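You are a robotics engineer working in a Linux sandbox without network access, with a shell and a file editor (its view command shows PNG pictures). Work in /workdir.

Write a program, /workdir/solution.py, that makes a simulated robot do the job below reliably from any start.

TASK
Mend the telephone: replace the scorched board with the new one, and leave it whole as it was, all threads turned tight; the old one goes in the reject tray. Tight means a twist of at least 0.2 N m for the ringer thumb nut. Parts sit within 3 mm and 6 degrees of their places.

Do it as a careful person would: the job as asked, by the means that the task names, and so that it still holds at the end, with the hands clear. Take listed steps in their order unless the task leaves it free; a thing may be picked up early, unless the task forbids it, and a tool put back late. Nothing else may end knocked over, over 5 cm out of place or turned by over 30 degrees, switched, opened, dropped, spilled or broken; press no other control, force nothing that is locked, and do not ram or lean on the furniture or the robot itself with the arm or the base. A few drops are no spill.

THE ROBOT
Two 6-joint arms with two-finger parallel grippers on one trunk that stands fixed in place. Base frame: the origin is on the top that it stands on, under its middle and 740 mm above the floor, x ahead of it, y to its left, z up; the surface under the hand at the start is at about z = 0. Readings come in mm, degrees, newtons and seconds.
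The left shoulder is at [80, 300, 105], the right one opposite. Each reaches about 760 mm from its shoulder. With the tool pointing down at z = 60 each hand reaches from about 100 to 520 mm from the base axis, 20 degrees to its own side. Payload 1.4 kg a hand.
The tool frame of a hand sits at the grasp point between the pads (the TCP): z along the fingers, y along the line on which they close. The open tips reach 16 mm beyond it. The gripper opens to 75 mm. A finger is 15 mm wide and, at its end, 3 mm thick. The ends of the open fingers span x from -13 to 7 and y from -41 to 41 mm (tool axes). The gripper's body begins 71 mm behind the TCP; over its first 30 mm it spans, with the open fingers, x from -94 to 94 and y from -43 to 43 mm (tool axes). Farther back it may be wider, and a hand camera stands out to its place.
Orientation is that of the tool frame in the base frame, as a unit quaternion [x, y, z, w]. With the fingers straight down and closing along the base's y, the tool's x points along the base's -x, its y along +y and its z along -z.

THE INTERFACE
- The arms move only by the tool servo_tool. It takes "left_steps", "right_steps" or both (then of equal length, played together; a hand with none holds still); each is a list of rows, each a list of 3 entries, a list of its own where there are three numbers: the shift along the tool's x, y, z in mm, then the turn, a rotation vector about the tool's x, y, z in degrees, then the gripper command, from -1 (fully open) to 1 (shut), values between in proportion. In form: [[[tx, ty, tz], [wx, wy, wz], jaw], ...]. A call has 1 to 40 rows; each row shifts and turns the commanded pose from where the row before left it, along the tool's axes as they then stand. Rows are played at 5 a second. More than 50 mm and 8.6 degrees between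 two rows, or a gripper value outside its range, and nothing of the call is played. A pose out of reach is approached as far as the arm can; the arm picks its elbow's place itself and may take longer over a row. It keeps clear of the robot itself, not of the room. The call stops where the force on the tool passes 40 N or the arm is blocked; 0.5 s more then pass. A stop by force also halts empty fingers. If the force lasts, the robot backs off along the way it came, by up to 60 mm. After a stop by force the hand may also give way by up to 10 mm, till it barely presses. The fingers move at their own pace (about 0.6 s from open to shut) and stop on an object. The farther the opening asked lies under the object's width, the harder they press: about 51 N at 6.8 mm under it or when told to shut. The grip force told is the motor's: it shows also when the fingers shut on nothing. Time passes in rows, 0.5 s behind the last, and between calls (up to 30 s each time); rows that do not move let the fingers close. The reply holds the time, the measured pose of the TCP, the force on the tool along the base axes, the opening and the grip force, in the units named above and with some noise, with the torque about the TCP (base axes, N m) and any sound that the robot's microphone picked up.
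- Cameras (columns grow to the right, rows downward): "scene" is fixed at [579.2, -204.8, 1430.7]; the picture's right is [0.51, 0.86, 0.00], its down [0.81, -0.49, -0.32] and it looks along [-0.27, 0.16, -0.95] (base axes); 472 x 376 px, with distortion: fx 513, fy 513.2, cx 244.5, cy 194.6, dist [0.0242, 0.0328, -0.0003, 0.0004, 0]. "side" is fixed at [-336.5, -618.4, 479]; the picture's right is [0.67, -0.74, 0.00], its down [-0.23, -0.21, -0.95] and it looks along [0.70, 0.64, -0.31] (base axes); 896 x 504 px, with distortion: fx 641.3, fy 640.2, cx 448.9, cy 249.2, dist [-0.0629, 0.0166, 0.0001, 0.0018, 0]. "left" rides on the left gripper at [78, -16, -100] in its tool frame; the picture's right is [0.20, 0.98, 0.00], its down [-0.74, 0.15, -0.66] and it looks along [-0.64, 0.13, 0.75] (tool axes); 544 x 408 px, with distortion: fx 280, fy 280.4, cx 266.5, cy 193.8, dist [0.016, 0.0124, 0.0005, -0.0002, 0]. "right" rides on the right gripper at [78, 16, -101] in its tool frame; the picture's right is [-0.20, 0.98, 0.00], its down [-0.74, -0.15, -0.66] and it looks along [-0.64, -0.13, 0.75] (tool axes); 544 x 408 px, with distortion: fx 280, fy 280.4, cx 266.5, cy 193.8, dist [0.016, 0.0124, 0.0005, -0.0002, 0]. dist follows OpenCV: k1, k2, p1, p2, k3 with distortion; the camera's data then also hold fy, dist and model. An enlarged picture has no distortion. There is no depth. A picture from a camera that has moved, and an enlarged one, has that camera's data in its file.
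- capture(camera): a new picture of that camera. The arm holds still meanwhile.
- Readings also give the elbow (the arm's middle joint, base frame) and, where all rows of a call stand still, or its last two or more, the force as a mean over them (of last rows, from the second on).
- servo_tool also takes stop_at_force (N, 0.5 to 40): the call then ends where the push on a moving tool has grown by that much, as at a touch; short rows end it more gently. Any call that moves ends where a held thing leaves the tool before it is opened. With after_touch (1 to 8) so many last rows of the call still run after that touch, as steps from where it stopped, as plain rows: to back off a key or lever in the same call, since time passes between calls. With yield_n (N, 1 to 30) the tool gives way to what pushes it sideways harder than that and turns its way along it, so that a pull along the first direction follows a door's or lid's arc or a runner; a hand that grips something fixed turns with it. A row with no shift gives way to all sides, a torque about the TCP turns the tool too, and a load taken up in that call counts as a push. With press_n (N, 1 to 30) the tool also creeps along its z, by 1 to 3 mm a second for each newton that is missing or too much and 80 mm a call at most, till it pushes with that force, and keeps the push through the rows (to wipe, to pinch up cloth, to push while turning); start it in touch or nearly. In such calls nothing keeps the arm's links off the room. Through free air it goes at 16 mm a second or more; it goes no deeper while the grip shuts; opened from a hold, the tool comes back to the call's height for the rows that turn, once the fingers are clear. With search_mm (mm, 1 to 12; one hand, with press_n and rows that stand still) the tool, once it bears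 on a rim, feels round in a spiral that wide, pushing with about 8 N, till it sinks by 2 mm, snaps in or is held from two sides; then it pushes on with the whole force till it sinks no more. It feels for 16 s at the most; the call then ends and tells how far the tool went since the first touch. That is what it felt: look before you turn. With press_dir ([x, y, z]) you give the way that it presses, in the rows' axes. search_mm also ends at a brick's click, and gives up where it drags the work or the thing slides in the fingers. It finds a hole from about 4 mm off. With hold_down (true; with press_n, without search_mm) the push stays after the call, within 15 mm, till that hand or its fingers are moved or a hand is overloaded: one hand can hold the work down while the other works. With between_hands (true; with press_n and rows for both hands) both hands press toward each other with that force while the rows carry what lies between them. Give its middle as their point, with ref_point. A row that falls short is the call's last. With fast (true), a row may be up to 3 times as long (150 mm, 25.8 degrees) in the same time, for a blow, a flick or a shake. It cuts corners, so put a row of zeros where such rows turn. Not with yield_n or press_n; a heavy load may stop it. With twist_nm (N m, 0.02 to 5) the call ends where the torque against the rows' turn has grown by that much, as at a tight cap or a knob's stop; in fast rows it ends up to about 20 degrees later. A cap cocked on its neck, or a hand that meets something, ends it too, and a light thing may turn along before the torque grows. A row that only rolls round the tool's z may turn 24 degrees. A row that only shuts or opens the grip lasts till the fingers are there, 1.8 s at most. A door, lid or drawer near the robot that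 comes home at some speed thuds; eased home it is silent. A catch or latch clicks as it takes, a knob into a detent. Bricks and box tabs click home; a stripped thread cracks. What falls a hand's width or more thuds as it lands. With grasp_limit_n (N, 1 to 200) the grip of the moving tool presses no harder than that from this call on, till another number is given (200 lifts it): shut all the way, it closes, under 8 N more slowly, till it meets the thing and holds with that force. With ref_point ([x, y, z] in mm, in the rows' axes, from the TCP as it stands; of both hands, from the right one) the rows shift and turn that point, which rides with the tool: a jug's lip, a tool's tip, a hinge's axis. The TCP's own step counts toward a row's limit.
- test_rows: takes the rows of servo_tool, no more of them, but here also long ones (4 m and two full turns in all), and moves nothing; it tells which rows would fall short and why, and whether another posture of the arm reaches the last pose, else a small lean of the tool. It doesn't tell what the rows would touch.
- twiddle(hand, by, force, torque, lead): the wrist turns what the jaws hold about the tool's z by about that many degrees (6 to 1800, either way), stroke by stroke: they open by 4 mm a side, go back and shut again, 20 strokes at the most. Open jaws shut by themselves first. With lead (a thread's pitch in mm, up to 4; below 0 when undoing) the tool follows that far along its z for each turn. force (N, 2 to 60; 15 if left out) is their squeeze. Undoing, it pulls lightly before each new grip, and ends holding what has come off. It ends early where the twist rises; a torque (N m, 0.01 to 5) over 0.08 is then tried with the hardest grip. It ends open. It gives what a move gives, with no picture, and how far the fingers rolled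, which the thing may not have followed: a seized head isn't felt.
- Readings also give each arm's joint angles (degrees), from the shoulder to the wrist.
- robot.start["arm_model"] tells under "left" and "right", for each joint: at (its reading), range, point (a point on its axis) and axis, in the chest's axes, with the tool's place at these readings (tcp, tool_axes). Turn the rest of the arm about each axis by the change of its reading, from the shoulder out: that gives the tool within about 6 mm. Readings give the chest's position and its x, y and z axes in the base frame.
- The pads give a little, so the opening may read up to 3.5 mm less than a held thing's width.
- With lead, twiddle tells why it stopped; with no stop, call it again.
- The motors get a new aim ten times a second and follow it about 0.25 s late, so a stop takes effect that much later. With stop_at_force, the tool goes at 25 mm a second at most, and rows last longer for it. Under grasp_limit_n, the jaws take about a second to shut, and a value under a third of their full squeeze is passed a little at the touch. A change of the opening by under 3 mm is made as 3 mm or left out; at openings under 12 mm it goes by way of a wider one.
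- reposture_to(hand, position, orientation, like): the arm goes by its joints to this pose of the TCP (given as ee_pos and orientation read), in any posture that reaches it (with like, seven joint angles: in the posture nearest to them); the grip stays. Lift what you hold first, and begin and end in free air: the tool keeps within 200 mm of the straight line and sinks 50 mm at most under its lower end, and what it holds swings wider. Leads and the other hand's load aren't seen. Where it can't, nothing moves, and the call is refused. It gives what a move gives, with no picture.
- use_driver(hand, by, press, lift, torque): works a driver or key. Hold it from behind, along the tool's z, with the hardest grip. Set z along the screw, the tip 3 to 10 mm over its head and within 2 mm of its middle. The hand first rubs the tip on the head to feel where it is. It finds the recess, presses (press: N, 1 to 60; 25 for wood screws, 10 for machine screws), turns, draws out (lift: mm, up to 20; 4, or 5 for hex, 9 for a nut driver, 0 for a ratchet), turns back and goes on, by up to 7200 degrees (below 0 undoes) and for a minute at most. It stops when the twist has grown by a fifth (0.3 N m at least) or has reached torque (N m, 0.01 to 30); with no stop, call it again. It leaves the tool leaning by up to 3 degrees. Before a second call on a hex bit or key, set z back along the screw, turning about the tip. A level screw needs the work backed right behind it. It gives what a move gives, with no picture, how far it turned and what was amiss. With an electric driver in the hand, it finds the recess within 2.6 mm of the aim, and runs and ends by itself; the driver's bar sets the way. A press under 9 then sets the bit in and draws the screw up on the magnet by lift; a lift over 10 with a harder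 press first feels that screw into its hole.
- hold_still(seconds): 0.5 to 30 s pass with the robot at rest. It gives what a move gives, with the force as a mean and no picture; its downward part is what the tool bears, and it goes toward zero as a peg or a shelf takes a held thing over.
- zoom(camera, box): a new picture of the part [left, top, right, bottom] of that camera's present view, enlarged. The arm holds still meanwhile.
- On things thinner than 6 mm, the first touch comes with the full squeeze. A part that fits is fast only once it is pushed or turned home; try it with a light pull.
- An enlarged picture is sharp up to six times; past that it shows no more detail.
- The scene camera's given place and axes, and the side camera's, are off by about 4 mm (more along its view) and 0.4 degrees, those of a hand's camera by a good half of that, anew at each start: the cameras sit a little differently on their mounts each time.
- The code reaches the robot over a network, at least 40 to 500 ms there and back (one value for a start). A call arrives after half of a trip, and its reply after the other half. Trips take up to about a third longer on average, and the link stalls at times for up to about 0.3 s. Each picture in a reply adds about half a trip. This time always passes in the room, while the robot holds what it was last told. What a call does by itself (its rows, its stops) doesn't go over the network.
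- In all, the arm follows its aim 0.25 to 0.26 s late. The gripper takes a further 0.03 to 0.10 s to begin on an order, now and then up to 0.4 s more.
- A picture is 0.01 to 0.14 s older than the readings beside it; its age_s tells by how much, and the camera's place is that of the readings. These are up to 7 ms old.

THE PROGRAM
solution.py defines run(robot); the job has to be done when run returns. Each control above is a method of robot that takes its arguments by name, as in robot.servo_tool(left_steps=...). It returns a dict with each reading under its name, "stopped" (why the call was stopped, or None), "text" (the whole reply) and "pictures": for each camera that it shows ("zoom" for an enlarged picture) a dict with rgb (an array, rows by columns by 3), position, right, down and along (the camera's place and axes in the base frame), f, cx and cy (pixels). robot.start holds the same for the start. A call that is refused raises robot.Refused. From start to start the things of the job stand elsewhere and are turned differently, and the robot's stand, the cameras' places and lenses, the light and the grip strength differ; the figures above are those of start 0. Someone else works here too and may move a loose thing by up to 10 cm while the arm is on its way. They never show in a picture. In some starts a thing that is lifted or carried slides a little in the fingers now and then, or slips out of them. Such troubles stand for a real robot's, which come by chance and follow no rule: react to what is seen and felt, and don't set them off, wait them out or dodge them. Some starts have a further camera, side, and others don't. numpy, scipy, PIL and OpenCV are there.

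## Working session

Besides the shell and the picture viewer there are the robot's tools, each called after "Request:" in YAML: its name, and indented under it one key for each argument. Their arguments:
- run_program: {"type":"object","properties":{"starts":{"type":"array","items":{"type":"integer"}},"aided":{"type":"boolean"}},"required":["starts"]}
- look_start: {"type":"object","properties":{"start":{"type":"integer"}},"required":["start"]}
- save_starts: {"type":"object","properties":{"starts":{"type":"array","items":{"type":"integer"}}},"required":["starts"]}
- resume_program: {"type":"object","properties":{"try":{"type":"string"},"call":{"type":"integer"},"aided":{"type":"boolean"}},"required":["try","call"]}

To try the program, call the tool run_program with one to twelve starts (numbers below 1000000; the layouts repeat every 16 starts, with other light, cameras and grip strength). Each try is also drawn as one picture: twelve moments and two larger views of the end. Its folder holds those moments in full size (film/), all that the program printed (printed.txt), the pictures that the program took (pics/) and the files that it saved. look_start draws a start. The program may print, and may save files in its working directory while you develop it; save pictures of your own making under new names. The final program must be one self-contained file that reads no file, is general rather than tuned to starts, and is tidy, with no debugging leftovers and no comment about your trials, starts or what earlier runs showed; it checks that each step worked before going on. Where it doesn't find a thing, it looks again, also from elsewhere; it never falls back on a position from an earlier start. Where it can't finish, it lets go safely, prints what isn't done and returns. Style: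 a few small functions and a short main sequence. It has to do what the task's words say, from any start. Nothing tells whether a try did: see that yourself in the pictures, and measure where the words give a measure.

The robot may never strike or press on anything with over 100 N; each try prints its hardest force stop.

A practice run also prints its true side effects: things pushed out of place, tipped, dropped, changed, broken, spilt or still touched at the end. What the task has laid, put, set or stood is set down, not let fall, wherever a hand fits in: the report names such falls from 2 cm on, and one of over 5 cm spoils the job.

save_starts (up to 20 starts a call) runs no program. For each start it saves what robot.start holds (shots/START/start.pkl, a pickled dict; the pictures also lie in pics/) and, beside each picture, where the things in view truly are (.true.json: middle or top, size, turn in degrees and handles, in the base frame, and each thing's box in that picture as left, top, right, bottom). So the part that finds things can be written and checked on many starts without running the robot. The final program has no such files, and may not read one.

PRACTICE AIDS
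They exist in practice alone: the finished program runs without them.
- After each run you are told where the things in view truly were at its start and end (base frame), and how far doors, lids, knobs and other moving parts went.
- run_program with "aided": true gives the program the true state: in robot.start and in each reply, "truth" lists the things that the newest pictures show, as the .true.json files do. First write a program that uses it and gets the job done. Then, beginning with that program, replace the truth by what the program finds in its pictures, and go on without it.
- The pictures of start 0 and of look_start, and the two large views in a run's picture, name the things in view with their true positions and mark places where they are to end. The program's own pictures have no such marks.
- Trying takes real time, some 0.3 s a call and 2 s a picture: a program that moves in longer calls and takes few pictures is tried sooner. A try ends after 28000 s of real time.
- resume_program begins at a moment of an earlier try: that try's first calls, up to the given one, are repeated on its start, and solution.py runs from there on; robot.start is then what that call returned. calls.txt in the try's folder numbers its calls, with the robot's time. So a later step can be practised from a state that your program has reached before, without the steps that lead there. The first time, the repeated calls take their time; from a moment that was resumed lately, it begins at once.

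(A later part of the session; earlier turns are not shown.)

Request:
run_program:
  starts: [48,49,50,51,52,53,54,55,56,57,58,59]
  aided: false

```text
start 48: the program ran to its end; ended at 2003 s after 1056 calls; force stops 0; side effects: none; picture: runs/044_start48/film.png
truly, at the start (base frame, mm): telephone base middle [270.0, 72.0, 16.0], turned -91.0 degrees; new board middle [262.0, 423.0, 20.0], turned -88.0 degrees; telephone keypad middle [220.0, 73.0, 41.0], turned -91.0 degrees; telephone handset middle [322.0, 71.0, 95.0], turned -91.0 degrees; telephone housing middle [270.0, 72.0, 62.0], turned -91.0 degrees; reject tray top [345.0, -250.0, 4.0], turned -90.0 degrees; reject tray middle [345.0, -250.0, 16.0], turned -90.0 degrees; leaflet middle [576.0, 180.0, 133.0], turned -87.0 degrees; antistatic pad middle [262.0, 422.0, 4.0], turned -91.0 degrees; closure cover middle [365.0, -505.0, 22.0], turned 0.0 degrees; cover thumb nut middle [421.0, -640.0, 8.0], turned 90.0 degrees; cover thumb nut middle [359.0, -640.0, 8.0], turned 90.0 degrees; tray thumb nut middle [485.0, -640.0, 8.0], turned 90.0 degrees; cover thumb nut middle [297.0, -640.0, 8.0], turned 90.0 degrees; cover thumb nut middle [235.0, -640.0, 8.0], turned 90.0 degrees
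truly, at the end (base frame, mm): telephone base middle [268.0, 71.0, 16.0], turned -91.0 degrees; new board middle [273.0, 71.0, 30.0], turned -91.0 degrees; telephone keypad middle [219.0, 71.0, 41.0], turned -91.0 degrees; telephone handset middle [321.0, 68.0, 95.0], turned -92.0 degrees; telephone housing middle [268.0, 71.0, 62.0], turned -91.0 degrees; scorched board middle [346.0, -249.0, 16.0], turned -90.0 degrees; reject tray top [345.0, -250.0, 4.0], turned -90.0 degrees; reject tray middle [345.0, -250.0, 16.0], turned -90.0 degrees; antistatic pad middle [261.0, 422.0, 4.0], turned -91.0 degrees; closure cover middle [365.0, -505.0, 22.0], turned 0.0 degrees; leaflet middle [576.0, 180.0, 133.0], turned -87.0 degrees; cover thumb nut middle [235.0, -640.0, 8.0], turned 90.0 degrees; cover thumb nut middle [297.0, -640.0, 8.0], turned 90.0 degrees; cover thumb nut middle [359.0, -640.0, 8.0], turned 90.0 degrees; cover thumb nut middle [421.0, -640.0, 8.0], turned 90.0 degrees
housing: the housing doesn't snap home

start 49: the program crashed; ended at 1299 s after 667 calls; force stops 0; side effects: none; picture: runs/044_start49/film.png
truly, at the start (base frame, mm): telephone base middle [264.0, -190.0, 16.0], turned -58.0 degrees; new board middle [330.0, 234.0, 20.0], turned -95.0 degrees; telephone keypad middle [221.0, -216.0, 41.0], turned -58.0 degrees; telephone handset middle [308.0, -163.0, 95.0], turned -58.0 degrees; telephone housing middle [264.0, -190.0, 62.0], turned -58.0 degrees; reject tray top [295.0, -450.0, 4.0], turned -90.0 degrees; antistatic pad middle [330.0, 234.0, 4.0], turned -98.0 degrees; leaflet middle [520.0, -111.0, 133.0], turned -87.0 degrees; reject tray middle [295.0, -450.0, 16.0], turned -90.0 degrees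; closure cover middle [315.0, -705.0, 22.0], turned 0.0 degrees
truly, at the end (base frame, mm): telephone base middle [262.0, -191.0, 16.0], turned -58.0 degrees; new board middle [267.0, -188.0, 30.0], turned -58.0 degrees; bell ringer middle [316.0, -159.0, 31.0], turned -59.0 degrees; telephone keypad middle [153.0, -66.0, 21.0], turned -28.0 degrees; telephone handset middle [507.0, -480.0, 24.0], turned -21.0 degrees; ringer thumb nut middle [288.0, -114.0, 40.0], turned 37.0 degrees; ringer thumb nut middle [278.0, -568.0, 18.0], turned 95.0 degrees; telephone housing middle [49.0, -560.0, 50.0], turned 37.0 degrees; scorched board middle [285.0, -449.0, 16.0], turned -90.0 degrees; reject tray top [285.0, -450.0, 4.0], turned -90.0 degrees; reject tray middle [285.0, -450.0, 16.0], turned -90.0 degrees; antistatic pad middle [330.0, 234.0, 4.0], turned -98.0 degrees; closure cover middle [315.0, -705.0, 22.0], turned 0.0 degrees; cover thumb nut middle [185.0, -840.0, 8.0], turned 90.0 degrees; cover thumb nut middle [247.0, -840.0, 8.0], turned 90.0 degrees; cover thumb nut middle [309.0, -840.0, 8.0], turned 90.0 degrees
right nut: the right nut is not to be seen
Traceback (most recent call last):
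  File "solution.py", line 1923, in run
    attempt(bench, step, name)
    ~~~~~~~^^^^^^^^^^^^^^^^^^^
  File "solution.py", line 1885, in attempt
    find_again(bench, stray)
    ~~~~~~~~~~^^^^^^^^^^^^^^
  File "solution.py", line 1485, in find_again
    _, M, colour, edges = identify(bench, shape, ways, evidence, bench.poses[name][:3, 3])
                          ~~~~~~~~^^^^^^^^^^^^^^^^^^^^^^^^^^^^^^^^^^^^^^^^^^^^^^^^^^^^^^^^
  File "solution.py", line 1450, in identify
    score = rate(M, shifts @ M, 9)
  File "solution.py", line 1437, in rate
    return sum(one.rate(M, poses, step * size / 60) for one in evidence)
  File "solution.py", line 1437, in <genexpr>
    return sum(one.rate(M, poses, step * size / 60) for one in evidence)
               ~~~~~~~~^^^^^^^^^^^^^^^^^^^^^^^^^^^^
  File "solution.py", line 398, in rate
    shown = depth < cv2.remap(self.depth, u, v, cv2.INTER_NEAREST) + 4
                    ~~~~~~~~~^^^^^^^^^^^^^^^^^^^^^^^^^^^^^^^^^^^^^
cv2.error: OpenCV(4.12.0) /io/opencv/modules/imgproc/src/imgwarp.cpp:1713: error: (-215:Assertion failed) dst.cols < SHRT_MAX && dst.rows < SHRT_MAX && src.cols < SHRT_MAX && src.rows < SHRT_MAX in function 'remap'

start 50: the program crashed; ended at 1382 s after 627 calls; force stops 0; side effects: none; picture: runs/044_start50/film.png
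truly, at the start (base frame, mm): telephone base middle [266.0, 94.0, 16.0], turned -58.0 degrees; new board middle [282.0, 376.0, 20.0], turned -98.0 degrees; telephone keypad middle [223.0, 68.0, 41.0], turned -58.0 degrees; telephone handset middle [310.0, 121.0, 95.0], turned -58.0 degrees; telephone housing middle [266.0, 94.0, 62.0], turned -58.0 degrees; scorched board middle [270.0, 97.0, 30.0], turned -58.0 degrees; reject tray top [345.0, -250.0, 4.0], turned -90.0 degrees; reject tray middle [345.0, -250.0, 16.0], turned -90.0 degrees; antistatic pad middle [282.0, 376.0, 4.0], turned -101.0 degrees; closure cover middle [365.0, -505.0, 22.0], turned 0.0 degrees; leaflet middle [614.0, 170.0, 133.0], turned -86.0 degrees; cover thumb nut middle [421.0, -640.0, 8.0], turned 90.0 degrees; cover thumb nut middle [359.0, -640.0, 8.0], turned 90.0 degrees; tray thumb nut middle [485.0, -640.0, 8.0], turned 90.0 degrees; cover thumb nut middle [297.0, -640.0, 8.0], turned 90.0 degrees; cover thumb nut middle [235.0, -640.0, 8.0], turned 90.0 degrees
truly, at the end (base frame, mm): telephone base middle [267.0, 94.0, 16.0], turned -57.0 degrees; new board middle [271.0, 97.0, 30.0], turned -58.0 degrees; bell ringer middle [318.0, 128.0, 31.0], turned -57.0 degrees; telephone keypad middle [151.0, 482.0, 21.0], turned -129.0 degrees; telephone handset middle [314.0, -88.0, 24.0], turned 1.0 degrees; ringer thumb nut middle [292.0, 172.0, 40.0], turned 21.0 degrees; ringer thumb nut middle [266.0, 265.0, 10.0], turned 95.0 degrees; telephone housing middle [96.0, -546.0, 50.0], turned 98.0 degrees; scorched board middle [345.0, -251.0, 16.0], turned -90.0 degrees; reject tray top [345.0, -250.0, 4.0], turned -90.0 degrees; antistatic pad middle [282.0, 376.0,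 4.0], turned -101.0 degrees; reject tray middle [345.0, -250.0, 16.0], turned -90.0 degrees; closure cover middle [365.0, -505.0, 22.0], turned 0.0 degrees; leaflet middle [614.0, 170.0, 133.0], turned -86.0 degrees; cover thumb nut middle [235.0, -640.0, 8.0], turned 90.0 degrees; cover thumb nut middle [297.0, -640.0, 8.0], turned 90.0 degrees
right nut: the right nut is not to be seen
Traceback (most recent call last):
  File "solution.py", line 1923, in run
    attempt(bench, step, name)
    ~~~~~~~^^^^^^^^^^^^^^^^^^^
  File "solution.py", line 1885, in attempt
    find_again(bench, stray)
    ~~~~~~~~~~^^^^^^^^^^^^^^
  File "solution.py", line 1485, in find_again
    _, M, colour, edges = identify(bench, shape, ways, evidence, bench.poses[name][:3, 3])
                          ~~~~~~~~^^^^^^^^^^^^^^^^^^^^^^^^^^^^^^^^^^^^^^^^^^^^^^^^^^^^^^^^
  File "solution.py", line 1450, in identify
    score = rate(M, shifts @ M, 9)
  File "solution.py", line 1437, in rate
    return sum(one.rate(M, poses, step * size / 60) for one in evidence)
  File "solution.py", line 1437, in <genexpr>
    return sum(one.rate(M, poses, step * size / 60) for one in evidence)
               ~~~~~~~~^^^^^^^^^^^^^^^^^^^^^^^^^^^^
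  File "solution.py", line 398, in rate
    shown = depth < cv2.remap(self.depth, u, v, cv2.INTER_NEAREST) + 4
                    ~~~~~~~~~^^^^^^^^^^^^^^^^^^^^^^^^^^^^^^^^^^^^^
cv2.error: OpenCV(4.12.0) /io/opencv/modules/imgproc/src/imgwarp.cpp:1713: error: (-215:Assertion failed) dst.cols < SHRT_MAX && dst.rows < SHRT_MAX && src.cols < SHRT_MAX && src.rows < SHRT_MAX in function 'remap'

start 51: the program ran to its end; ended at 1976 s after 984 calls; force stops 0; side effects: none; picture: runs/044_start51/film.png
truly, at the start (base frame, mm): telephone base middle [278.0, 29.0, 16.0], turned -73.0 degrees; new board middle [365.0, 269.0, 20.0], turned -95.0 degrees; telephone keypad middle [231.0, 15.0, 41.0], turned -73.0 degrees; telephone handset middle [328.0, 44.0, 95.0], turned -73.0 degrees; telephone housing middle [278.0, 29.0, 62.0], turned -73.0 degrees; scorched board middle [283.0, 30.0, 30.0], turned -73.0 degrees; reject tray top [345.0, -450.0, 4.0], turned -90.0 degrees; antistatic pad middle [365.0, 269.0, 4.0], turned -98.0 degrees; reject tray middle [345.0, -450.0, 16.0], turned -90.0 degrees; leaflet middle [556.0, -81.0, 133.0], turned -90.0 degrees; closure cover middle [365.0, -705.0, 22.0], turned 0.0 degrees
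truly, at the end (base frame, mm): telephone base middle [279.0, 28.0, 16.0], turned -73.0 degrees; new board middle [283.0, 28.0, 30.0], turned -73.0 degrees; bell ringer middle [338.0, 44.0, 31.0], turned -73.0 degrees; telephone keypad middle [231.0, 13.0, 41.0], turned -73.0 degrees; telephone handset middle [328.0, 40.0, 95.0], turned -74.0 degrees; ringer thumb nut middle [324.0, 96.0, 40.0], turned 61.0 degrees; ringer thumb nut middle [354.0, -4.0, 40.0], turned 29.0 degrees; telephone housing middle [279.0, 28.0, 62.0], turned -74.0 degrees; scorched board middle [344.0, -452.0, 16.0], turned -90.0 degrees; reject tray top [345.0, -450.0, 4.0], turned -90.0 degrees; antistatic pad middle [365.0, 269.0, 4.0], turned -98.0 degrees; reject tray middle [345.0, -450.0, 16.0], turned -90.0 degrees; leaflet middle [556.0, -81.0, 133.0], turned -90.0 degrees

start 52: the program ran to its end; ended at 1860 s after 983 calls; force stops 0; side effects: none; picture: runs/044_start52/film.png
truly, at the start (base frame, mm): telephone base middle [290.0, 490.0, 16.0], turned -34.0 degrees; new board middle [198.0, 726.0, 20.0], turned -74.0 degrees; telephone keypad middle [262.0, 449.0, 41.0], turned -34.0 degrees; telephone handset middle [320.0, 533.0, 95.0], turned -34.0 degrees; telephone housing middle [290.0, 490.0, 62.0], turned -34.0 degrees; reject tray top [345.0, 50.0, 4.0], turned -90.0 degrees; cover thumb nut middle [421.0, -340.0, 8.0], turned 90.0 degrees; cover thumb nut middle [359.0, -340.0, 8.0], turned 90.0 degrees; antistatic pad middle [198.0, 725.0, 4.0], turned -77.0 degrees; tray thumb nut middle [485.0, -340.0, 8.0], turned 90.0 degrees; closure cover middle [365.0, -205.0, 22.0], turned 0.0 degrees; cover thumb nut middle [297.0,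 -340.0, 8.0], turned 90.0 degrees; cover thumb nut middle [235.0, -340.0, 8.0], turned 90.0 degrees; leaflet middle [629.0, -540.0, 133.0], turned -90.0 degrees; reject tray middle [345.0, 50.0, 16.0], turned -90.0 degrees
truly, at the end (base frame, mm): telephone base middle [289.0, 489.0, 16.0], turned -34.0 degrees; new board middle [291.0, 493.0, 30.0], turned -34.0 degrees; telephone keypad middle [261.0, 448.0, 41.0], turned -34.0 degrees; telephone handset middle [316.0, 533.0, 95.0], turned -34.0 degrees; telephone housing middle [289.0, 489.0, 62.0], turned -34.0 degrees; scorched board middle [346.0, 51.0, 16.0], turned -90.0 degrees; reject tray top [345.0, 50.0, 4.0], turned -90.0 degrees; cover thumb nut middle [235.0, -340.0, 8.0], turned 90.0 degrees; cover thumb nut middle [297.0, -340.0, 8.0], turned 90.0 degrees; cover thumb nut middle [359.0, -340.0, 8.0], turned 90.0 degrees; closure cover middle [365.0, -205.0, 22.0], turned 0.0 degrees; cover thumb nut middle [421.0, -340.0, 8.0], turned 90.0 degrees; tray thumb nut middle [485.0, -340.0, 8.0], turned 90.0 degrees; antistatic pad middle [198.0, 725.0, 4.0], turned -77.0 degrees; reject tray middle [345.0, 50.0, 16.0], turned -90.0 degrees

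start 53: the program ran to its end; ended at 1803 s after 918 calls; force stops 0; side effects: none; picture: runs/044_start53/film.png
truly, at the start (base frame, mm): telephone base middle [225.0, 547.0, 16.0], turned -44.0 degrees; new board middle [181.0, 888.0, 20.0], turned -75.0 degrees; telephone keypad middle [190.0, 511.0, 41.0], turned -44.0 degrees; telephone handset middle [261.0, 585.0, 95.0], turned -44.0 degrees; telephone housing middle [225.0, 547.0, 62.0], turned -44.0 degrees; reject tray top [345.0, 250.0, 4.0], turned -90.0 degrees; reject tray middle [345.0, 250.0, 16.0], turned -90.0 degrees; cover thumb nut middle [421.0, -140.0, 8.0], turned 90.0 degrees; cover thumb nut middle [359.0, -140.0, 8.0], turned 90.0 degrees; tray thumb nut middle [485.0, -140.0, 8.0], turned 90.0 degrees; cover thumb nut middle [297.0, -140.0, 8.0], turned 90.0 degrees; leaflet middle [629.0, -340.0, 133.0], turned -90.0 degrees; cover thumb nut middle [235.0, -140.0, 8.0], turned 90.0 degrees; earth link middle [420.0, -555.0, 20.0], turned -90.0 degrees; desiccant cartridge middle [495.0, -555.0, 23.0], turned 90.0 degrees; closure cover middle [365.0, -5.0, 22.0], turned 0.0 degrees
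truly, at the end (base frame, mm): telephone base middle [225.0, 547.0, 16.0], turned -44.0 degrees; new board middle [229.0, 551.0, 30.0], turned -44.0 degrees; telephone keypad middle [191.0, 510.0, 41.0], turned -43.0 degrees; telephone handset middle [261.0, 584.0, 95.0], turned -44.0 degrees; telephone housing middle [225.0, 547.0, 62.0], turned -44.0 degrees; scorched board middle [346.0, 248.0, 16.0], turned 90.0 degrees; reject tray top [345.0, 250.0, 4.0], turned -90.0 degrees; reject tray middle [345.0, 250.0, 16.0], turned -90.0 degrees; cover thumb nut middle [235.0, -140.0, 8.0], turned 90.0 degrees; cover thumb nut middle [297.0, -140.0, 8.0], turned 90.0 degrees; cover thumb nut middle [359.0, -140.0, 8.0], turned 90.0 degrees; cover thumb nut middle [421.0, -140.0, 8.0], turned 90.0 degrees; splice tray middle [285.0, -555.0, 5.0], turned 1.0 degrees; tray thumb nut middle [485.0, -140.0, 8.0], turned 90.0 degrees; earth link middle [420.0, -555.0, 20.0], turned -90.0 degrees; closure cover middle [365.0, -5.0, 22.0], turned 0.0 degrees

start 54: the program crashed; ended at 1122 s after 501 calls; force stops 0; side effects: none; picture: runs/044_start54/film.png
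truly, at the start (base frame, mm): telephone base middle [315.0, -154.0, 16.0], turned -40.0 degrees; new board middle [254.0, 299.0, 20.0], turned -87.0 degrees; telephone keypad middle [282.0, -192.0, 41.0], turned -40.0 degrees; telephone handset middle [348.0, -114.0, 95.0], turned -40.0 degrees; telephone housing middle [315.0, -154.0, 62.0], turned -40.0 degrees; reject tray top [345.0, -450.0, 4.0], turned -90.0 degrees; antistatic pad middle [254.0, 299.0, 4.0], turned -90.0 degrees; reject tray middle [345.0, -450.0, 16.0], turned -90.0 degrees; leaflet middle [618.0, -45.0, 133.0], turned -86.0 degrees; closure cover middle [365.0, -705.0, 22.0], turned 0.0 degrees
truly, at the end (base frame, mm): telephone base middle [315.0, -155.0, 16.0], turned -39.0 degrees; new board middle [319.0, -150.0, 30.0], turned -39.0 degrees; bell ringer middle [355.0, -107.0, 32.0], turned -39.0 degrees; telephone keypad middle [162.0, -109.0, 21.0], turned 58.0 degrees; telephone handset middle [407.0, 218.0, 24.0], turned -95.0 degrees; ringer thumb nut middle [375.0, -177.0, 30.0], turned -25.0 degrees; ringer thumb nut middle [314.0, -225.0, 38.0], turned 5.0 degrees; telephone housing middle [95.0, -510.0, 50.0], turned -101.0 degrees; scorched board middle [345.0, -451.0, 16.0], turned -90.0 degrees; reject tray top [345.0, -450.0, 4.0], turned -90.0 degrees; antistatic pad middle [254.0, 299.0, 4.0], turned -90.0 degrees; reject tray middle [345.0, -450.0, 16.0], turned -90.0 degrees; leaflet middle [618.0, -45.0, 133.0], turned -86.0 degrees
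new board: the new board is not to be seen
left nut: the left nut is not to be seen
Traceback (most recent call last):
  File "solution.py", line 1923, in run
    attempt(bench, step, name)
    ~~~~~~~^^^^^^^^^^^^^^^^^^^
  File "solution.py", line 1885, in attempt
    find_again(bench, stray)
    ~~~~~~~~~~^^^^^^^^^^^^^^
  File "solution.py", line 1485, in find_again
    _, M, colour, edges = identify(bench, shape, ways, evidence, bench.poses[name][:3, 3])
                          ~~~~~~~~^^^^^^^^^^^^^^^^^^^^^^^^^^^^^^^^^^^^^^^^^^^^^^^^^^^^^^^^
  File "solution.py", line 1450, in identify
    score = rate(M, shifts @ M, 9)
  File "solution.py", line 1437, in rate
    return sum(one.rate(M, poses, step * size / 60) for one in evidence)
  File "solution.py", line 1437, in <genexpr>
    return sum(one.rate(M, poses, step * size / 60) for one in evidence)
               ~~~~~~~~^^^^^^^^^^^^^^^^^^^^^^^^^^^^
  File "solution.py", line 398, in rate
    shown = depth < cv2.remap(self.depth, u, v, cv2.INTER_NEAREST) + 4
                    ~~~~~~~~~^^^^^^^^^^^^^^^^^^^^^^^^^^^^^^^^^^^^^
cv2.error: OpenCV(4.12.0) /io/opencv/modules/imgproc/src/imgwarp.cpp:1713: error: (-215:Assertion failed) dst.cols < SHRT_MAX && dst.rows < SHRT_MAX && src.cols < SHRT_MAX && src.rows < SHRT_MAX in function 'remap'

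start 55: the program ran to its end; ended at 1905 s after 906 calls; force stops 0; side effects: none; picture: runs/044_start55/film.png
truly, at the start (base frame, mm): telephone base middle [126.0, 576.0, 16.0], turned -33.0 degrees; new board middle [57.0, 805.0, 20.0], turned -73.0 degrees; telephone keypad middle [98.0, 534.0, 41.0], turned -33.0 degrees; telephone handset middle [155.0, 619.0, 95.0], turned -33.0 degrees; telephone housing middle [126.0, 576.0, 62.0], turned -33.0 degrees; reject tray top [245.0, 150.0, 4.0], turned -90.0 degrees; tray thumb nut middle [385.0, -240.0, 8.0], turned 90.0 degrees; cover thumb nut middle [321.0, -240.0, 8.0], turned 90.0 degrees; cover thumb nut middle [259.0, -240.0, 8.0], turned 90.0 degrees; leaflet middle [529.0, -440.0, 133.0], turned -90.0 degrees; reject tray middle [245.0, 150.0, 16.0], turned -90.0 degrees; cover thumb nut middle [197.0, -240.0, 8.0], turned 90.0 degrees; closure cover middle [265.0, -105.0, 22.0], turned 0.0 degrees; leaflet middle [414.0, 505.0, 133.0], turned -89.0 degrees; cover thumb nut middle [135.0, -240.0, 8.0], turned 90.0 degrees
truly, at the end (base frame, mm): telephone base middle [127.0, 574.0, 16.0], turned -33.0 degrees; new board middle [130.0, 578.0, 30.0], turned -34.0 degrees; telephone keypad middle [99.0, 531.0, 41.0], turned -33.0 degrees; telephone handset middle [156.0, 616.0, 95.0], turned -34.0 degrees; telephone housing middle [127.0, 574.0, 62.0], turned -34.0 degrees; scorched board middle [243.0, 149.0, 16.0], turned -90.0 degrees; reject tray top [245.0, 150.0, 4.0], turned -90.0 degrees; cover thumb nut middle [197.0, -240.0, 8.0], turned 90.0 degrees; cover thumb nut middle [259.0, -240.0, 8.0], turned 90.0 degrees; cover thumb nut middle [135.0,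 -240.0, 8.0], turned 90.0 degrees; cover thumb nut middle [321.0, -240.0, 8.0], turned 90.0 degrees; reject tray middle [245.0, 150.0, 16.0], turned -90.0 degrees; tray thumb nut middle [385.0, -240.0, 8.0], turned 90.0 degrees; closure cover middle [265.0, -105.0, 22.0], turned 0.0 degrees; leaflet middle [414.0, 505.0, 133.0], turned -89.0 degrees; leaflet middle [529.0, -440.0, 133.0], turned -90.0 degrees

start 56: the program ran to its end; ended at 2168 s after 1005 calls; force stops 0; side effects: none; picture: runs/044_start56/film.png
truly, at the start (base frame, mm): telephone base middle [276.0, 91.0, 16.0], turned -60.0 degrees; new board middle [283.0, 481.0, 20.0], turned -82.0 degrees; telephone keypad middle [233.0, 66.0, 41.0], turned -60.0 degrees; telephone handset middle [321.0, 117.0, 95.0], turned -60.0 degrees; telephone housing middle [276.0, 91.0, 62.0], turned -60.0 degrees; reject tray top [295.0, -200.0, 4.0], turned -90.0 degrees; reject tray middle [295.0, -200.0, 16.0], turned -90.0 degrees; leaflet middle [571.0, 194.0, 133.0], turned -94.0 degrees; closure cover middle [315.0, -455.0, 22.0], turned 0.0 degrees; antistatic pad middle [283.0, 481.0, 4.0], turned -85.0 degrees; cover thumb nut middle [371.0, -590.0, 8.0], turned 90.0 degrees; tray thumb nut middle [435.0, -590.0, 8.0], turned 90.0 degrees; cover thumb nut middle [309.0, -590.0, 8.0], turned 90.0 degrees; cover thumb nut middle [247.0, -590.0, 8.0], turned 90.0 degrees; cover thumb nut middle [185.0, -590.0, 8.0], turned 90.0 degrees
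truly, at the end (base frame, mm): telephone base middle [276.0, 91.0, 16.0], turned -59.0 degrees; new board middle [280.0, 95.0, 30.0], turned -60.0 degrees; telephone keypad middle [233.0, 66.0, 41.0], turned -59.0 degrees; telephone handset middle [319.0, 117.0, 95.0], turned -59.0 degrees; telephone housing middle [276.0, 91.0, 62.0], turned -59.0 degrees; scorched board middle [294.0, -199.0, 16.0], turned -90.0 degrees; reject tray top [295.0, -200.0, 4.0], turned -90.0 degrees; reject tray middle [295.0, -200.0, 16.0], turned -90.0 degrees; closure cover middle [315.0, -455.0, 22.0], turned 0.0 degrees; antistatic pad middle [283.0, 481.0, 4.0], turned -85.0 degrees; cover thumb nut middle [247.0, -590.0, 8.0], turned 90.0 degrees; cover thumb nut middle [185.0, -590.0, 8.0], turned 90.0 degrees; cover thumb nut middle [309.0, -590.0, 8.0], turned 90.0 degrees; leaflet middle [571.0, 194.0, 133.0], turned -94.0 degrees; cover thumb nut middle [371.0, -590.0, 8.0], turned 90.0 degrees; tray thumb nut middle [435.0, -590.0, 8.0], turned 90.0 degrees

start 57: the program ran to its end; ended at 1936 s after 956 calls; force stops 0; side effects: none; picture: runs/044_start57/film.png
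truly, at the start (base frame, mm): telephone base middle [320.0, 93.0, 16.0], turned -43.0 degrees; new board middle [283.0, 334.0, 20.0], turned -72.0 degrees; telephone keypad middle [286.0, 56.0, 41.0], turned -43.0 degrees; telephone handset middle [356.0, 131.0, 95.0], turned -43.0 degrees; telephone housing middle [320.0, 93.0, 62.0], turned -43.0 degrees; scorched board middle [324.0, 97.0, 30.0], turned -43.0 degrees; reject tray top [345.0, -350.0, 4.0], turned -90.0 degrees; reject tray middle [345.0, -350.0, 16.0], turned -90.0 degrees; antistatic pad middle [283.0, 334.0, 4.0], turned -75.0 degrees; closure cover middle [365.0, -605.0, 22.0], turned 0.0 degrees; leaflet middle [590.0, 4.0, 133.0], turned -92.0 degrees
truly, at the end (base frame, mm): telephone base middle [320.0, 94.0, 16.0], turned -42.0 degrees; new board middle [322.0, 97.0, 30.0], turned -42.0 degrees; telephone keypad middle [285.0, 56.0, 41.0], turned -42.0 degrees; telephone handset middle [353.0, 133.0, 95.0], turned -42.0 degrees; telephone housing middle [320.0, 94.0, 62.0], turned -42.0 degrees; scorched board middle [345.0, -351.0, 16.0], turned -90.0 degrees; reject tray top [345.0, -350.0, 4.0], turned -90.0 degrees; antistatic pad middle [283.0, 333.0, 4.0], turned -75.0 degrees; reject tray middle [345.0, -350.0, 16.0], turned -90.0 degrees; closure cover middle [365.0, -605.0, 22.0], turned 0.0 degrees

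start 58: the program ran to its end; ended at 2085 s after 1033 calls; force stops 0; side effects: none; picture: runs/044_start58/film.png
truly, at the start (base frame, mm): telephone base middle [327.0, -112.0, 16.0], turned -82.0 degrees; new board middle [264.0, 233.0, 20.0], turned -79.0 degrees; telephone keypad middle [278.0, -119.0, 41.0], turned -82.0 degrees; telephone handset middle [379.0, -105.0, 95.0], turned -82.0 degrees; telephone housing middle [327.0, -112.0, 62.0], turned -82.0 degrees; scorched board middle [332.0, -111.0, 30.0], turned -82.0 degrees; reject tray top [345.0, -450.0, 4.0], turned -90.0 degrees; antistatic pad middle [264.0, 233.0, 4.0], turned -82.0 degrees; reject tray middle [345.0, -450.0, 16.0], turned -90.0 degrees; leaflet middle [583.0, -16.0, 133.0], turned -88.0 degrees; closure cover middle [365.0, -705.0, 22.0], turned 0.0 degrees
truly, at the end (base frame, mm): telephone base middle [324.0, -113.0, 16.0], turned -82.0 degrees; new board middle [330.0, -112.0, 30.0], turned -82.0 degrees; bell ringer middle [385.0, -104.0, 31.0], turned -81.0 degrees; telephone keypad middle [274.0, -120.0, 41.0], turned -82.0 degrees; telephone handset middle [237.0, 80.0, 24.0], turned 10.0 degrees; ringer thumb nut middle [379.0, -53.0, 40.0], turned -43.0 degrees; ringer thumb nut middle [394.0, -156.0, 40.0], turned 19.0 degrees; telephone housing middle [555.0, -412.0, 50.0], turned -179.0 degrees; scorched board middle [347.0, -455.0, 16.0], turned 91.0 degrees; reject tray top [345.0, -450.0, 4.0], turned -90.0 degrees; antistatic pad middle [264.0, 233.0, 4.0], turned -82.0 degrees; reject tray middle [345.0, -450.0, 16.0], turned -90.0 degrees
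housing: the housing is not to be seen
housing: the housing can't be found
housing: the housing is not to be seen
housing: the housing is not to be seen
housing: the housing can't be found
housing: the housing is not to be seen
gave up on the housing; not done: snap on (housing), put back (handset)

start 59: the program ran to its end; ended at 2068 s after 881 calls; force stops 0; side effects: none; picture: runs/044_start59/film.png
truly, at the start (base frame, mm): telephone base middle [312.0, 204.0, 16.0], turned -76.0 degrees; new board middle [422.0, 503.0, 20.0], turned -93.0 degrees; telephone keypad middle [264.0, 192.0, 41.0], turned -76.0 degrees; telephone handset middle [363.0, 217.0, 95.0], turned -76.0 degrees; telephone housing middle [312.0, 204.0, 62.0], turned -76.0 degrees; scorched board middle [317.0, 205.0, 30.0], turned -76.0 degrees; reject tray top [345.0, -250.0, 4.0], turned -90.0 degrees; reject tray middle [345.0, -250.0, 16.0], turned -90.0 degrees; leaflet middle [592.0, 164.0, 133.0], turned -85.0 degrees; antistatic pad middle [421.0, 503.0, 4.0], turned -96.0 degrees; closure cover middle [365.0, -505.0, 22.0], turned 0.0 degrees; cover thumb nut middle [421.0, -640.0, 8.0], turned 90.0 degrees; cover thumb nut middle [359.0, -640.0, 8.0], turned 90.0 degrees; tray thumb nut middle [485.0, -640.0, 8.0], turned 90.0 degrees; cover thumb nut middle [297.0, -640.0, 8.0], turned 90.0 degrees; cover thumb nut middle [235.0, -640.0, 8.0], turned 90.0 degrees
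truly, at the end (base frame, mm): telephone base middle [312.0, 202.0, 16.0], turned -74.0 degrees; new board middle [316.0, 204.0, 30.0], turned -74.0 degrees; telephone keypad middle [264.0, 190.0, 41.0], turned -74.0 degrees; telephone handset middle [362.0, 217.0, 95.0], turned -74.0 degrees; telephone housing middle [312.0, 202.0, 62.0], turned -74.0 degrees; scorched board middle [346.0, -252.0, 16.0], turned -90.0 degrees; reject tray top [345.0, -250.0, 4.0], turned -90.0 degrees; reject tray middle [345.0, -250.0, 16.0], turned -90.0 degrees; closure cover middle [365.0, -505.0, 22.0], turned 0.0 degrees; antistatic pad middle [422.0, 503.0, 4.0], turned -96.0 degrees; cover thumb nut middle [235.0, -640.0, 8.0], turned 90.0 degrees; leaflet middle [592.0, 164.0, 133.0], turned -85.0 degrees; cover thumb nut middle [297.0, -640.0, 8.0], turned 90.0 degrees; cover thumb nut middle [359.0, -640.0, 8.0], turned 90.0 degrees
```

```bash
cd /workdir; ls runs/044_start54 | head; head -c 900 runs/044_start54/calls.txt; ls runs/044_start54/pics | wc -l; ls runs/044_start54/pics | tail -8; cat runs/044_start54/pics/$(ls runs/044_start54/pics | grep json | tail -1); df -h /workdir | tail -1; head -c 600 shots/0/pics/000_scene.true.json
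```

```text
calls.txt
film
film.png
pics
printed.txt
solution.py
1 0.2 s capture
2 3.5 s servo_tool
3 6.7 s servo_tool
4 10.3 s servo_tool
5 13.7 s servo_tool
6 13.9 s capture
7 17.7 s servo_tool
8 21.4 s servo_tool
9 21.6 s capture
10 44.0 s capture
11 46.8 s servo_tool
12 47.1 s capture
13 51.6 s servo_tool
14 51.8 s capture
15 58.5 s servo_tool
16 58.8 s capture
17 64.2 s servo_tool
18 64.5 s capture
19 66.5 s servo_tool
20 66.8 s capture
21 69.3 s servo_tool
22 69.5 s capture
23 72.2 s servo_tool
24 73.4 s servo_tool
25 73.7 s capture
26 76.2 s servo_tool
27 78.5 s servo_tool
28 78.8 s capture
29 83.1 s servo_tool
30 83.4 s capture
31 86.0 s servo_tool
32 88.3 s servo_tool
33 89.7 s servo_tool
34 90.9 s servo_tool
35 93.0 s servo_tool
36 95.4 s servo_tool
37 95.7 s capture
38 103.7 s servo_tool
39 103.9 s capture
40 106.9 s servo_tool
41 107.2 s capture
42 109.9 s servo_tool
43 110.2 s capture
44 113.0 s servo_tool
45 114.7 s servo_tool
46 115.0 s292
543_right.json
543_right.png
549_left.json
549_left.png
551_left.json
551_left.png
553_left.json
553_left.png
{"position": [385.1, 296.5, 248.9], "right": [0.8423, -0.134, 0.5221], "down": [-0.5261, -0.415, 0.7423], "along": [0.1173, -0.8999, -0.42], "f": 280.0, "cx": 266.5, "cy": 193.8, "fy": 280.4, "dist": [0.016, 0.0124, 0.0005, -0.0002, 0], "model": "radial", "age_s": 0.033}/dev/vda        252G   12G   70G  15% /
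{"time_s": 0.0, "things": [{"name": "telephone base", "centre": [270.0, 72.0, 16.0], "size": [156.0, 216.0, 32.0], "yaw": -91.0, "tilt": 0, "foot_top_z": [0.0, 32.0], "box": [229, 186, 310, 265]}, {"name": "new board", "centre": [262.0, 423.0, 20.0], "size": [124.0, 160.0, 24.0], "yaw": -88.0, "tilt": 0, "foot_top_z": [8.0, 32.0], "box": [335, 135, 399, 191]}, {"name": "telephone keypad", "centre": [220.0, 73.0, 41.0], "size": [122.0, 74.0, 43.0], "yaw": -91.0, "tilt": 0, "foot_top_z": [20.0, 63.0], "box": [246, 187, 276, 217]}, {"name": "telephone handset", "centre": [322.0, 71.0, 95.0], "siz
```

View /workdir/runs/044_start54/film.png

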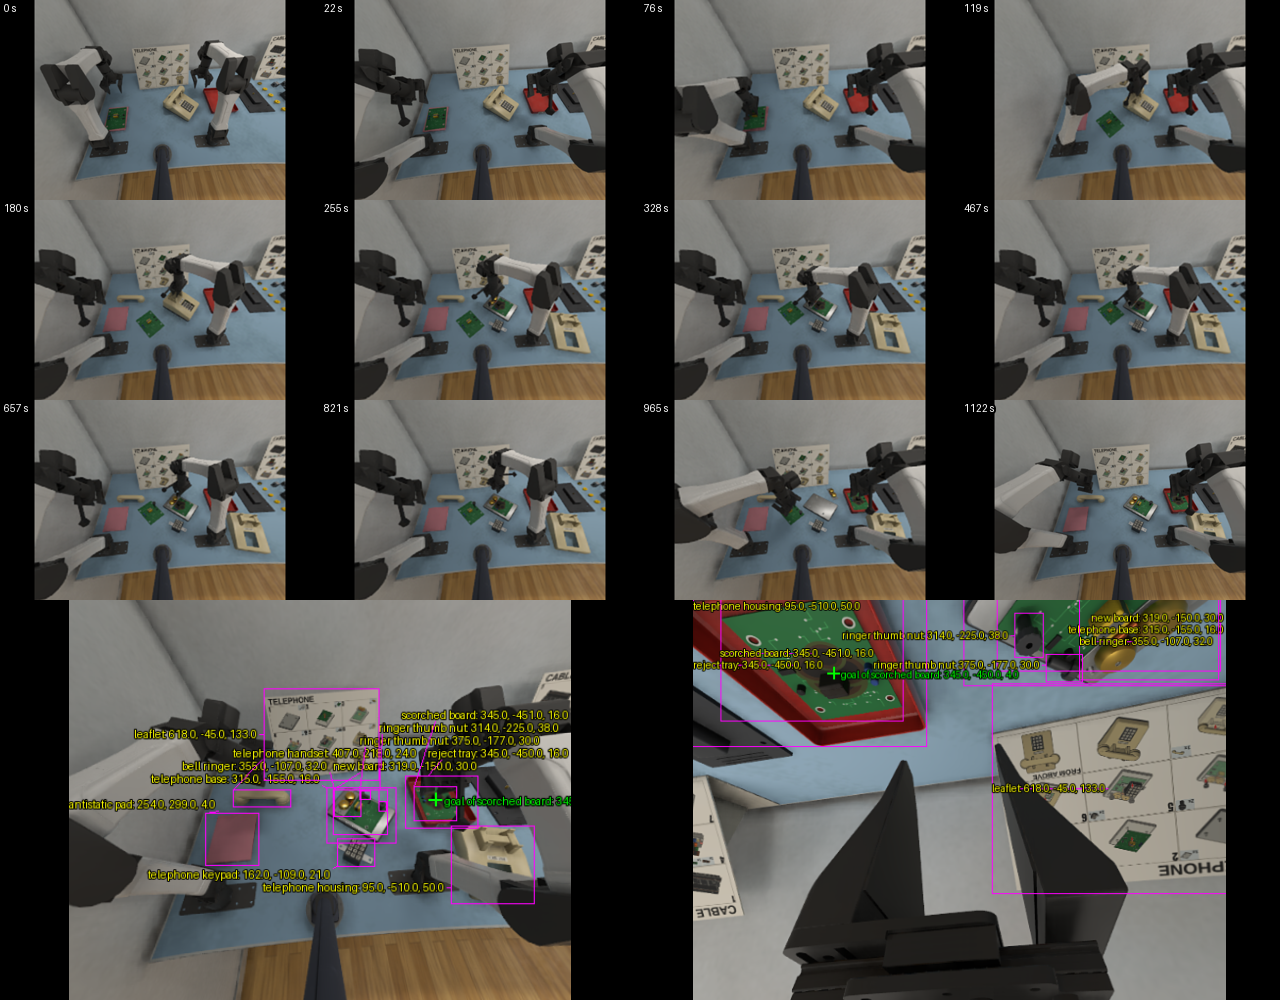

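```bash
cd /workdir/runs/044_start54/pics; ls *.png | tail -48 | tr '\n' ' '; python /workdir/dev/mont.py 8 0.36 $(ls *.png | tail -48); cat /workdir/dev/mont.py
```

```text
387_right.png 389_right.png 398_right.png 400_right.png 407_right.png 409_right.png 411_right.png 413_right.png 416_right.png 421_right.png 423_right.png 430_right.png 432_right.png 434_right.png 436_right.png 439_right.png 442_right.png 445_right.png 447_right.png 454_right.png 456_right.png 462_left.png 464_left.png 467_left.png 470_right.png 472_right.png 474_right.png 477_right.png 480_right.png 482_right.png 485_right.png 488_right.png 496_right.png 501_right.png 503_right.png 505_right.png 507_right.png 510_right.png 514_right.png 516_right.png 519_right.png 525_right.png 536_right.png 541_right.png 543_right.png 549_left.png 551_left.png 553_left.png import sys
from PIL import Image, ImageDraw
def mont(files,cols=3,out='/tmp/a.png',scale=1.0,label=True):
    ims=[Image.open(f).convert('RGB') if isinstance(f,str) else Image.fromarray(f) for f in files]
    ims=[im.resize((int(im.width*scale),int(im.height*scale)),Image.LANCZOS) for im in ims]
    w=max(i.width for i in ims);h=max(i.height for i in ims)
    cols=min(cols,len(ims))
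    W=Image.new('RGB',(w*cols,h*((len(ims)+cols-1)//cols)))
    for i,im in enumerate(ims):
        if label and isinstance(files[i],str): ImageDraw.Draw(im).text((3,3),files[i].split('/')[-1],fill=(255,255,0))
        W.paste(im,((i%cols)*w,(i//cols)*h))
    W.save(out)
if __name__=='__main__':
    mont(sys.argv[3:],int(sys.argv[1]),scale=float(sys.argv[2]))
```

View /tmp/a.png

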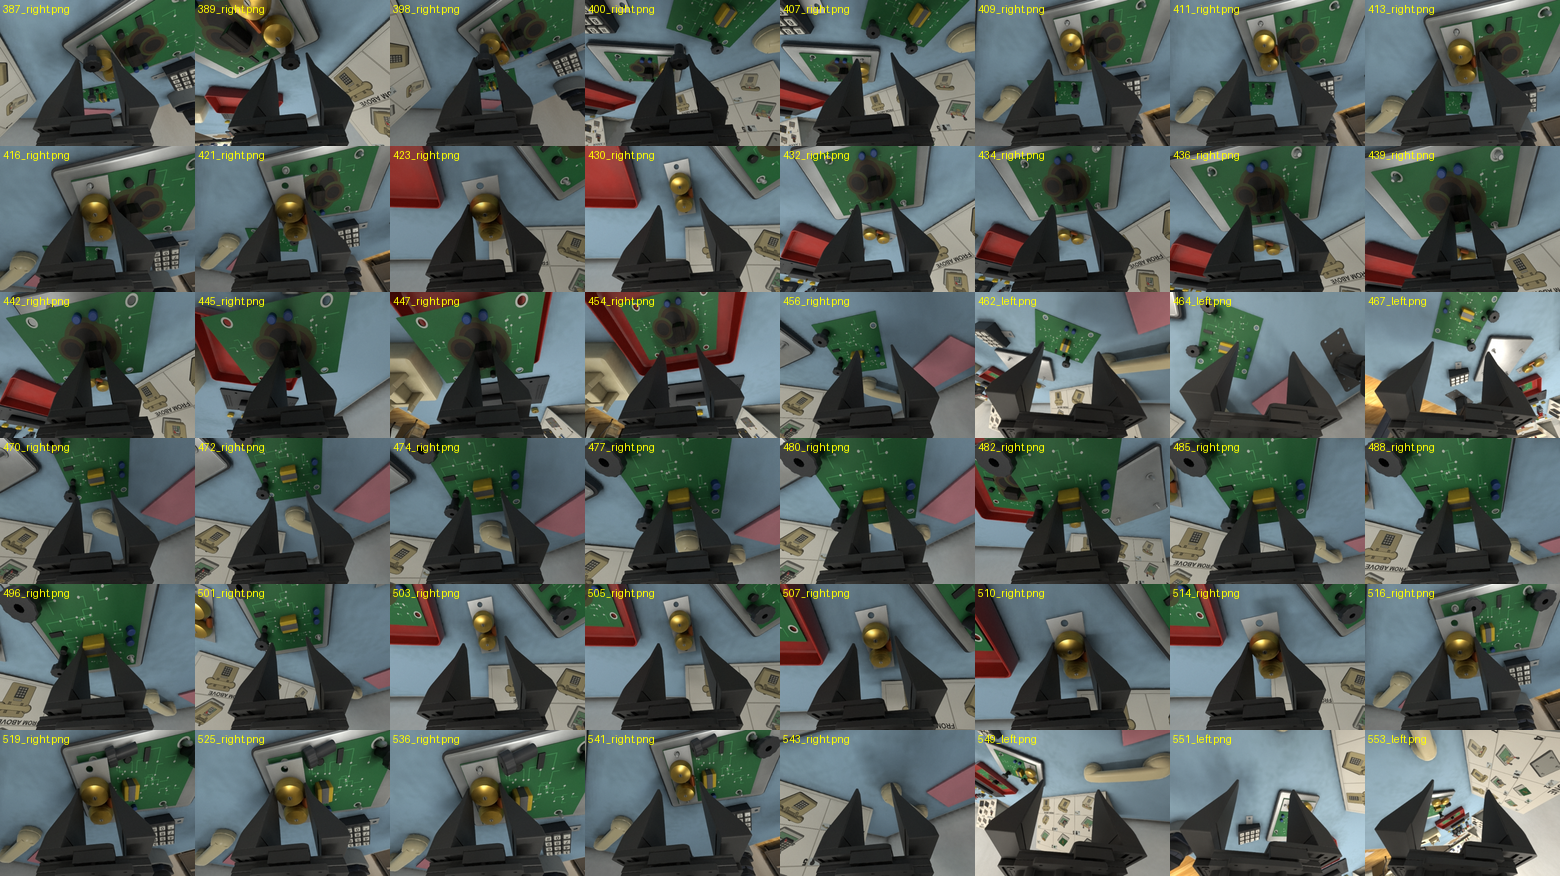

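```bash
cd /workdir/runs/044_start58/pics; ls *.png | wc -l; ls *.png | tail -75 | head -30 | tr '\n' ' '; python /workdir/dev/mont.py 6 0.48 $(ls *.png | tail -75 | head -30)
```

```text
291
725_right.png 727_right.png 734_right.png 736_right.png 744_right.png 748_right.png 750_right.png 752_right.png 759_right.png 762_right.png 764_right.png 767_right.png 775_right.png 777_right.png 800_right.png 802_right.png 809_right.png 811_right.png 819_right.png 821_right.png 827_right.png 829_right.png 837_right.png 839_right.png 845_right.png 847_right.png 853_right.png 855_right.png 861_right.png 864_right.png 
```

View /tmp/a.png

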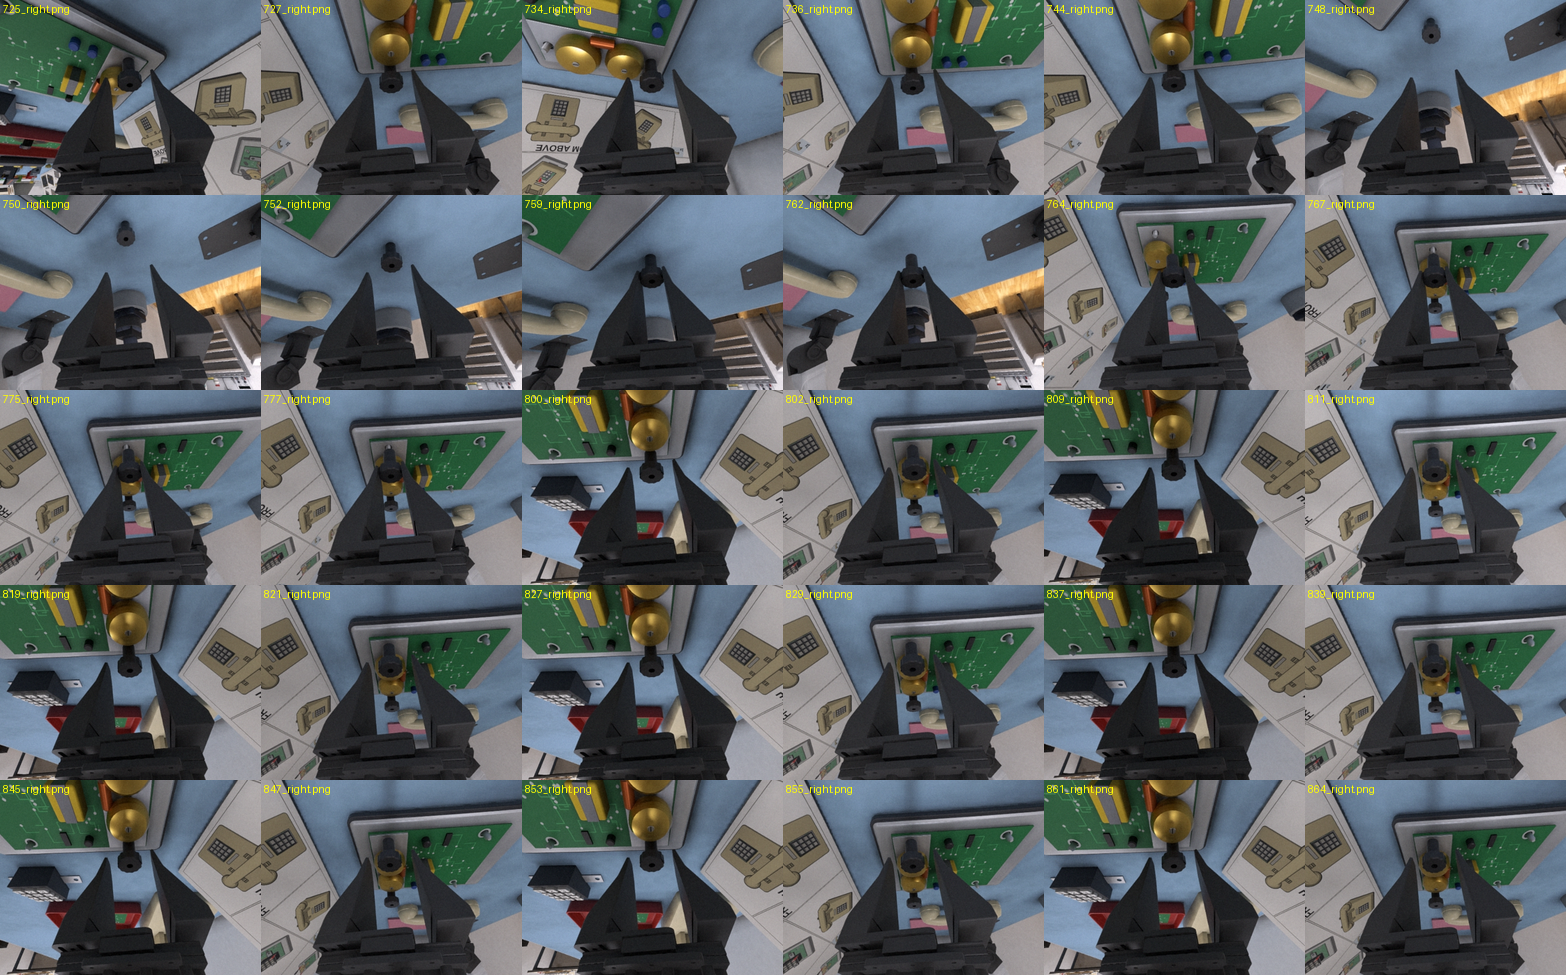

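```bash
cd /workdir/runs/044_start58/pics; ls *.png | sort -n | tail -52 | head -20 | tr '\n' ' '; python /workdir/dev/mont.py 5 0.55 $(ls *.png | sort -n | tail -52 | head -20)
```

```text
978_right.png 980_scene.png 982_right.png 984_right.png 986_right.png 988_right.png 990_right.png 992_right.png 997_right.png 999_right.png 1001_right.png 1003_right.png 1005_right.png 1009_right.png 1011_right.png 1013_right.png 1015_right.png 1019_right.png 1022_right.png 1024_right.png 
```

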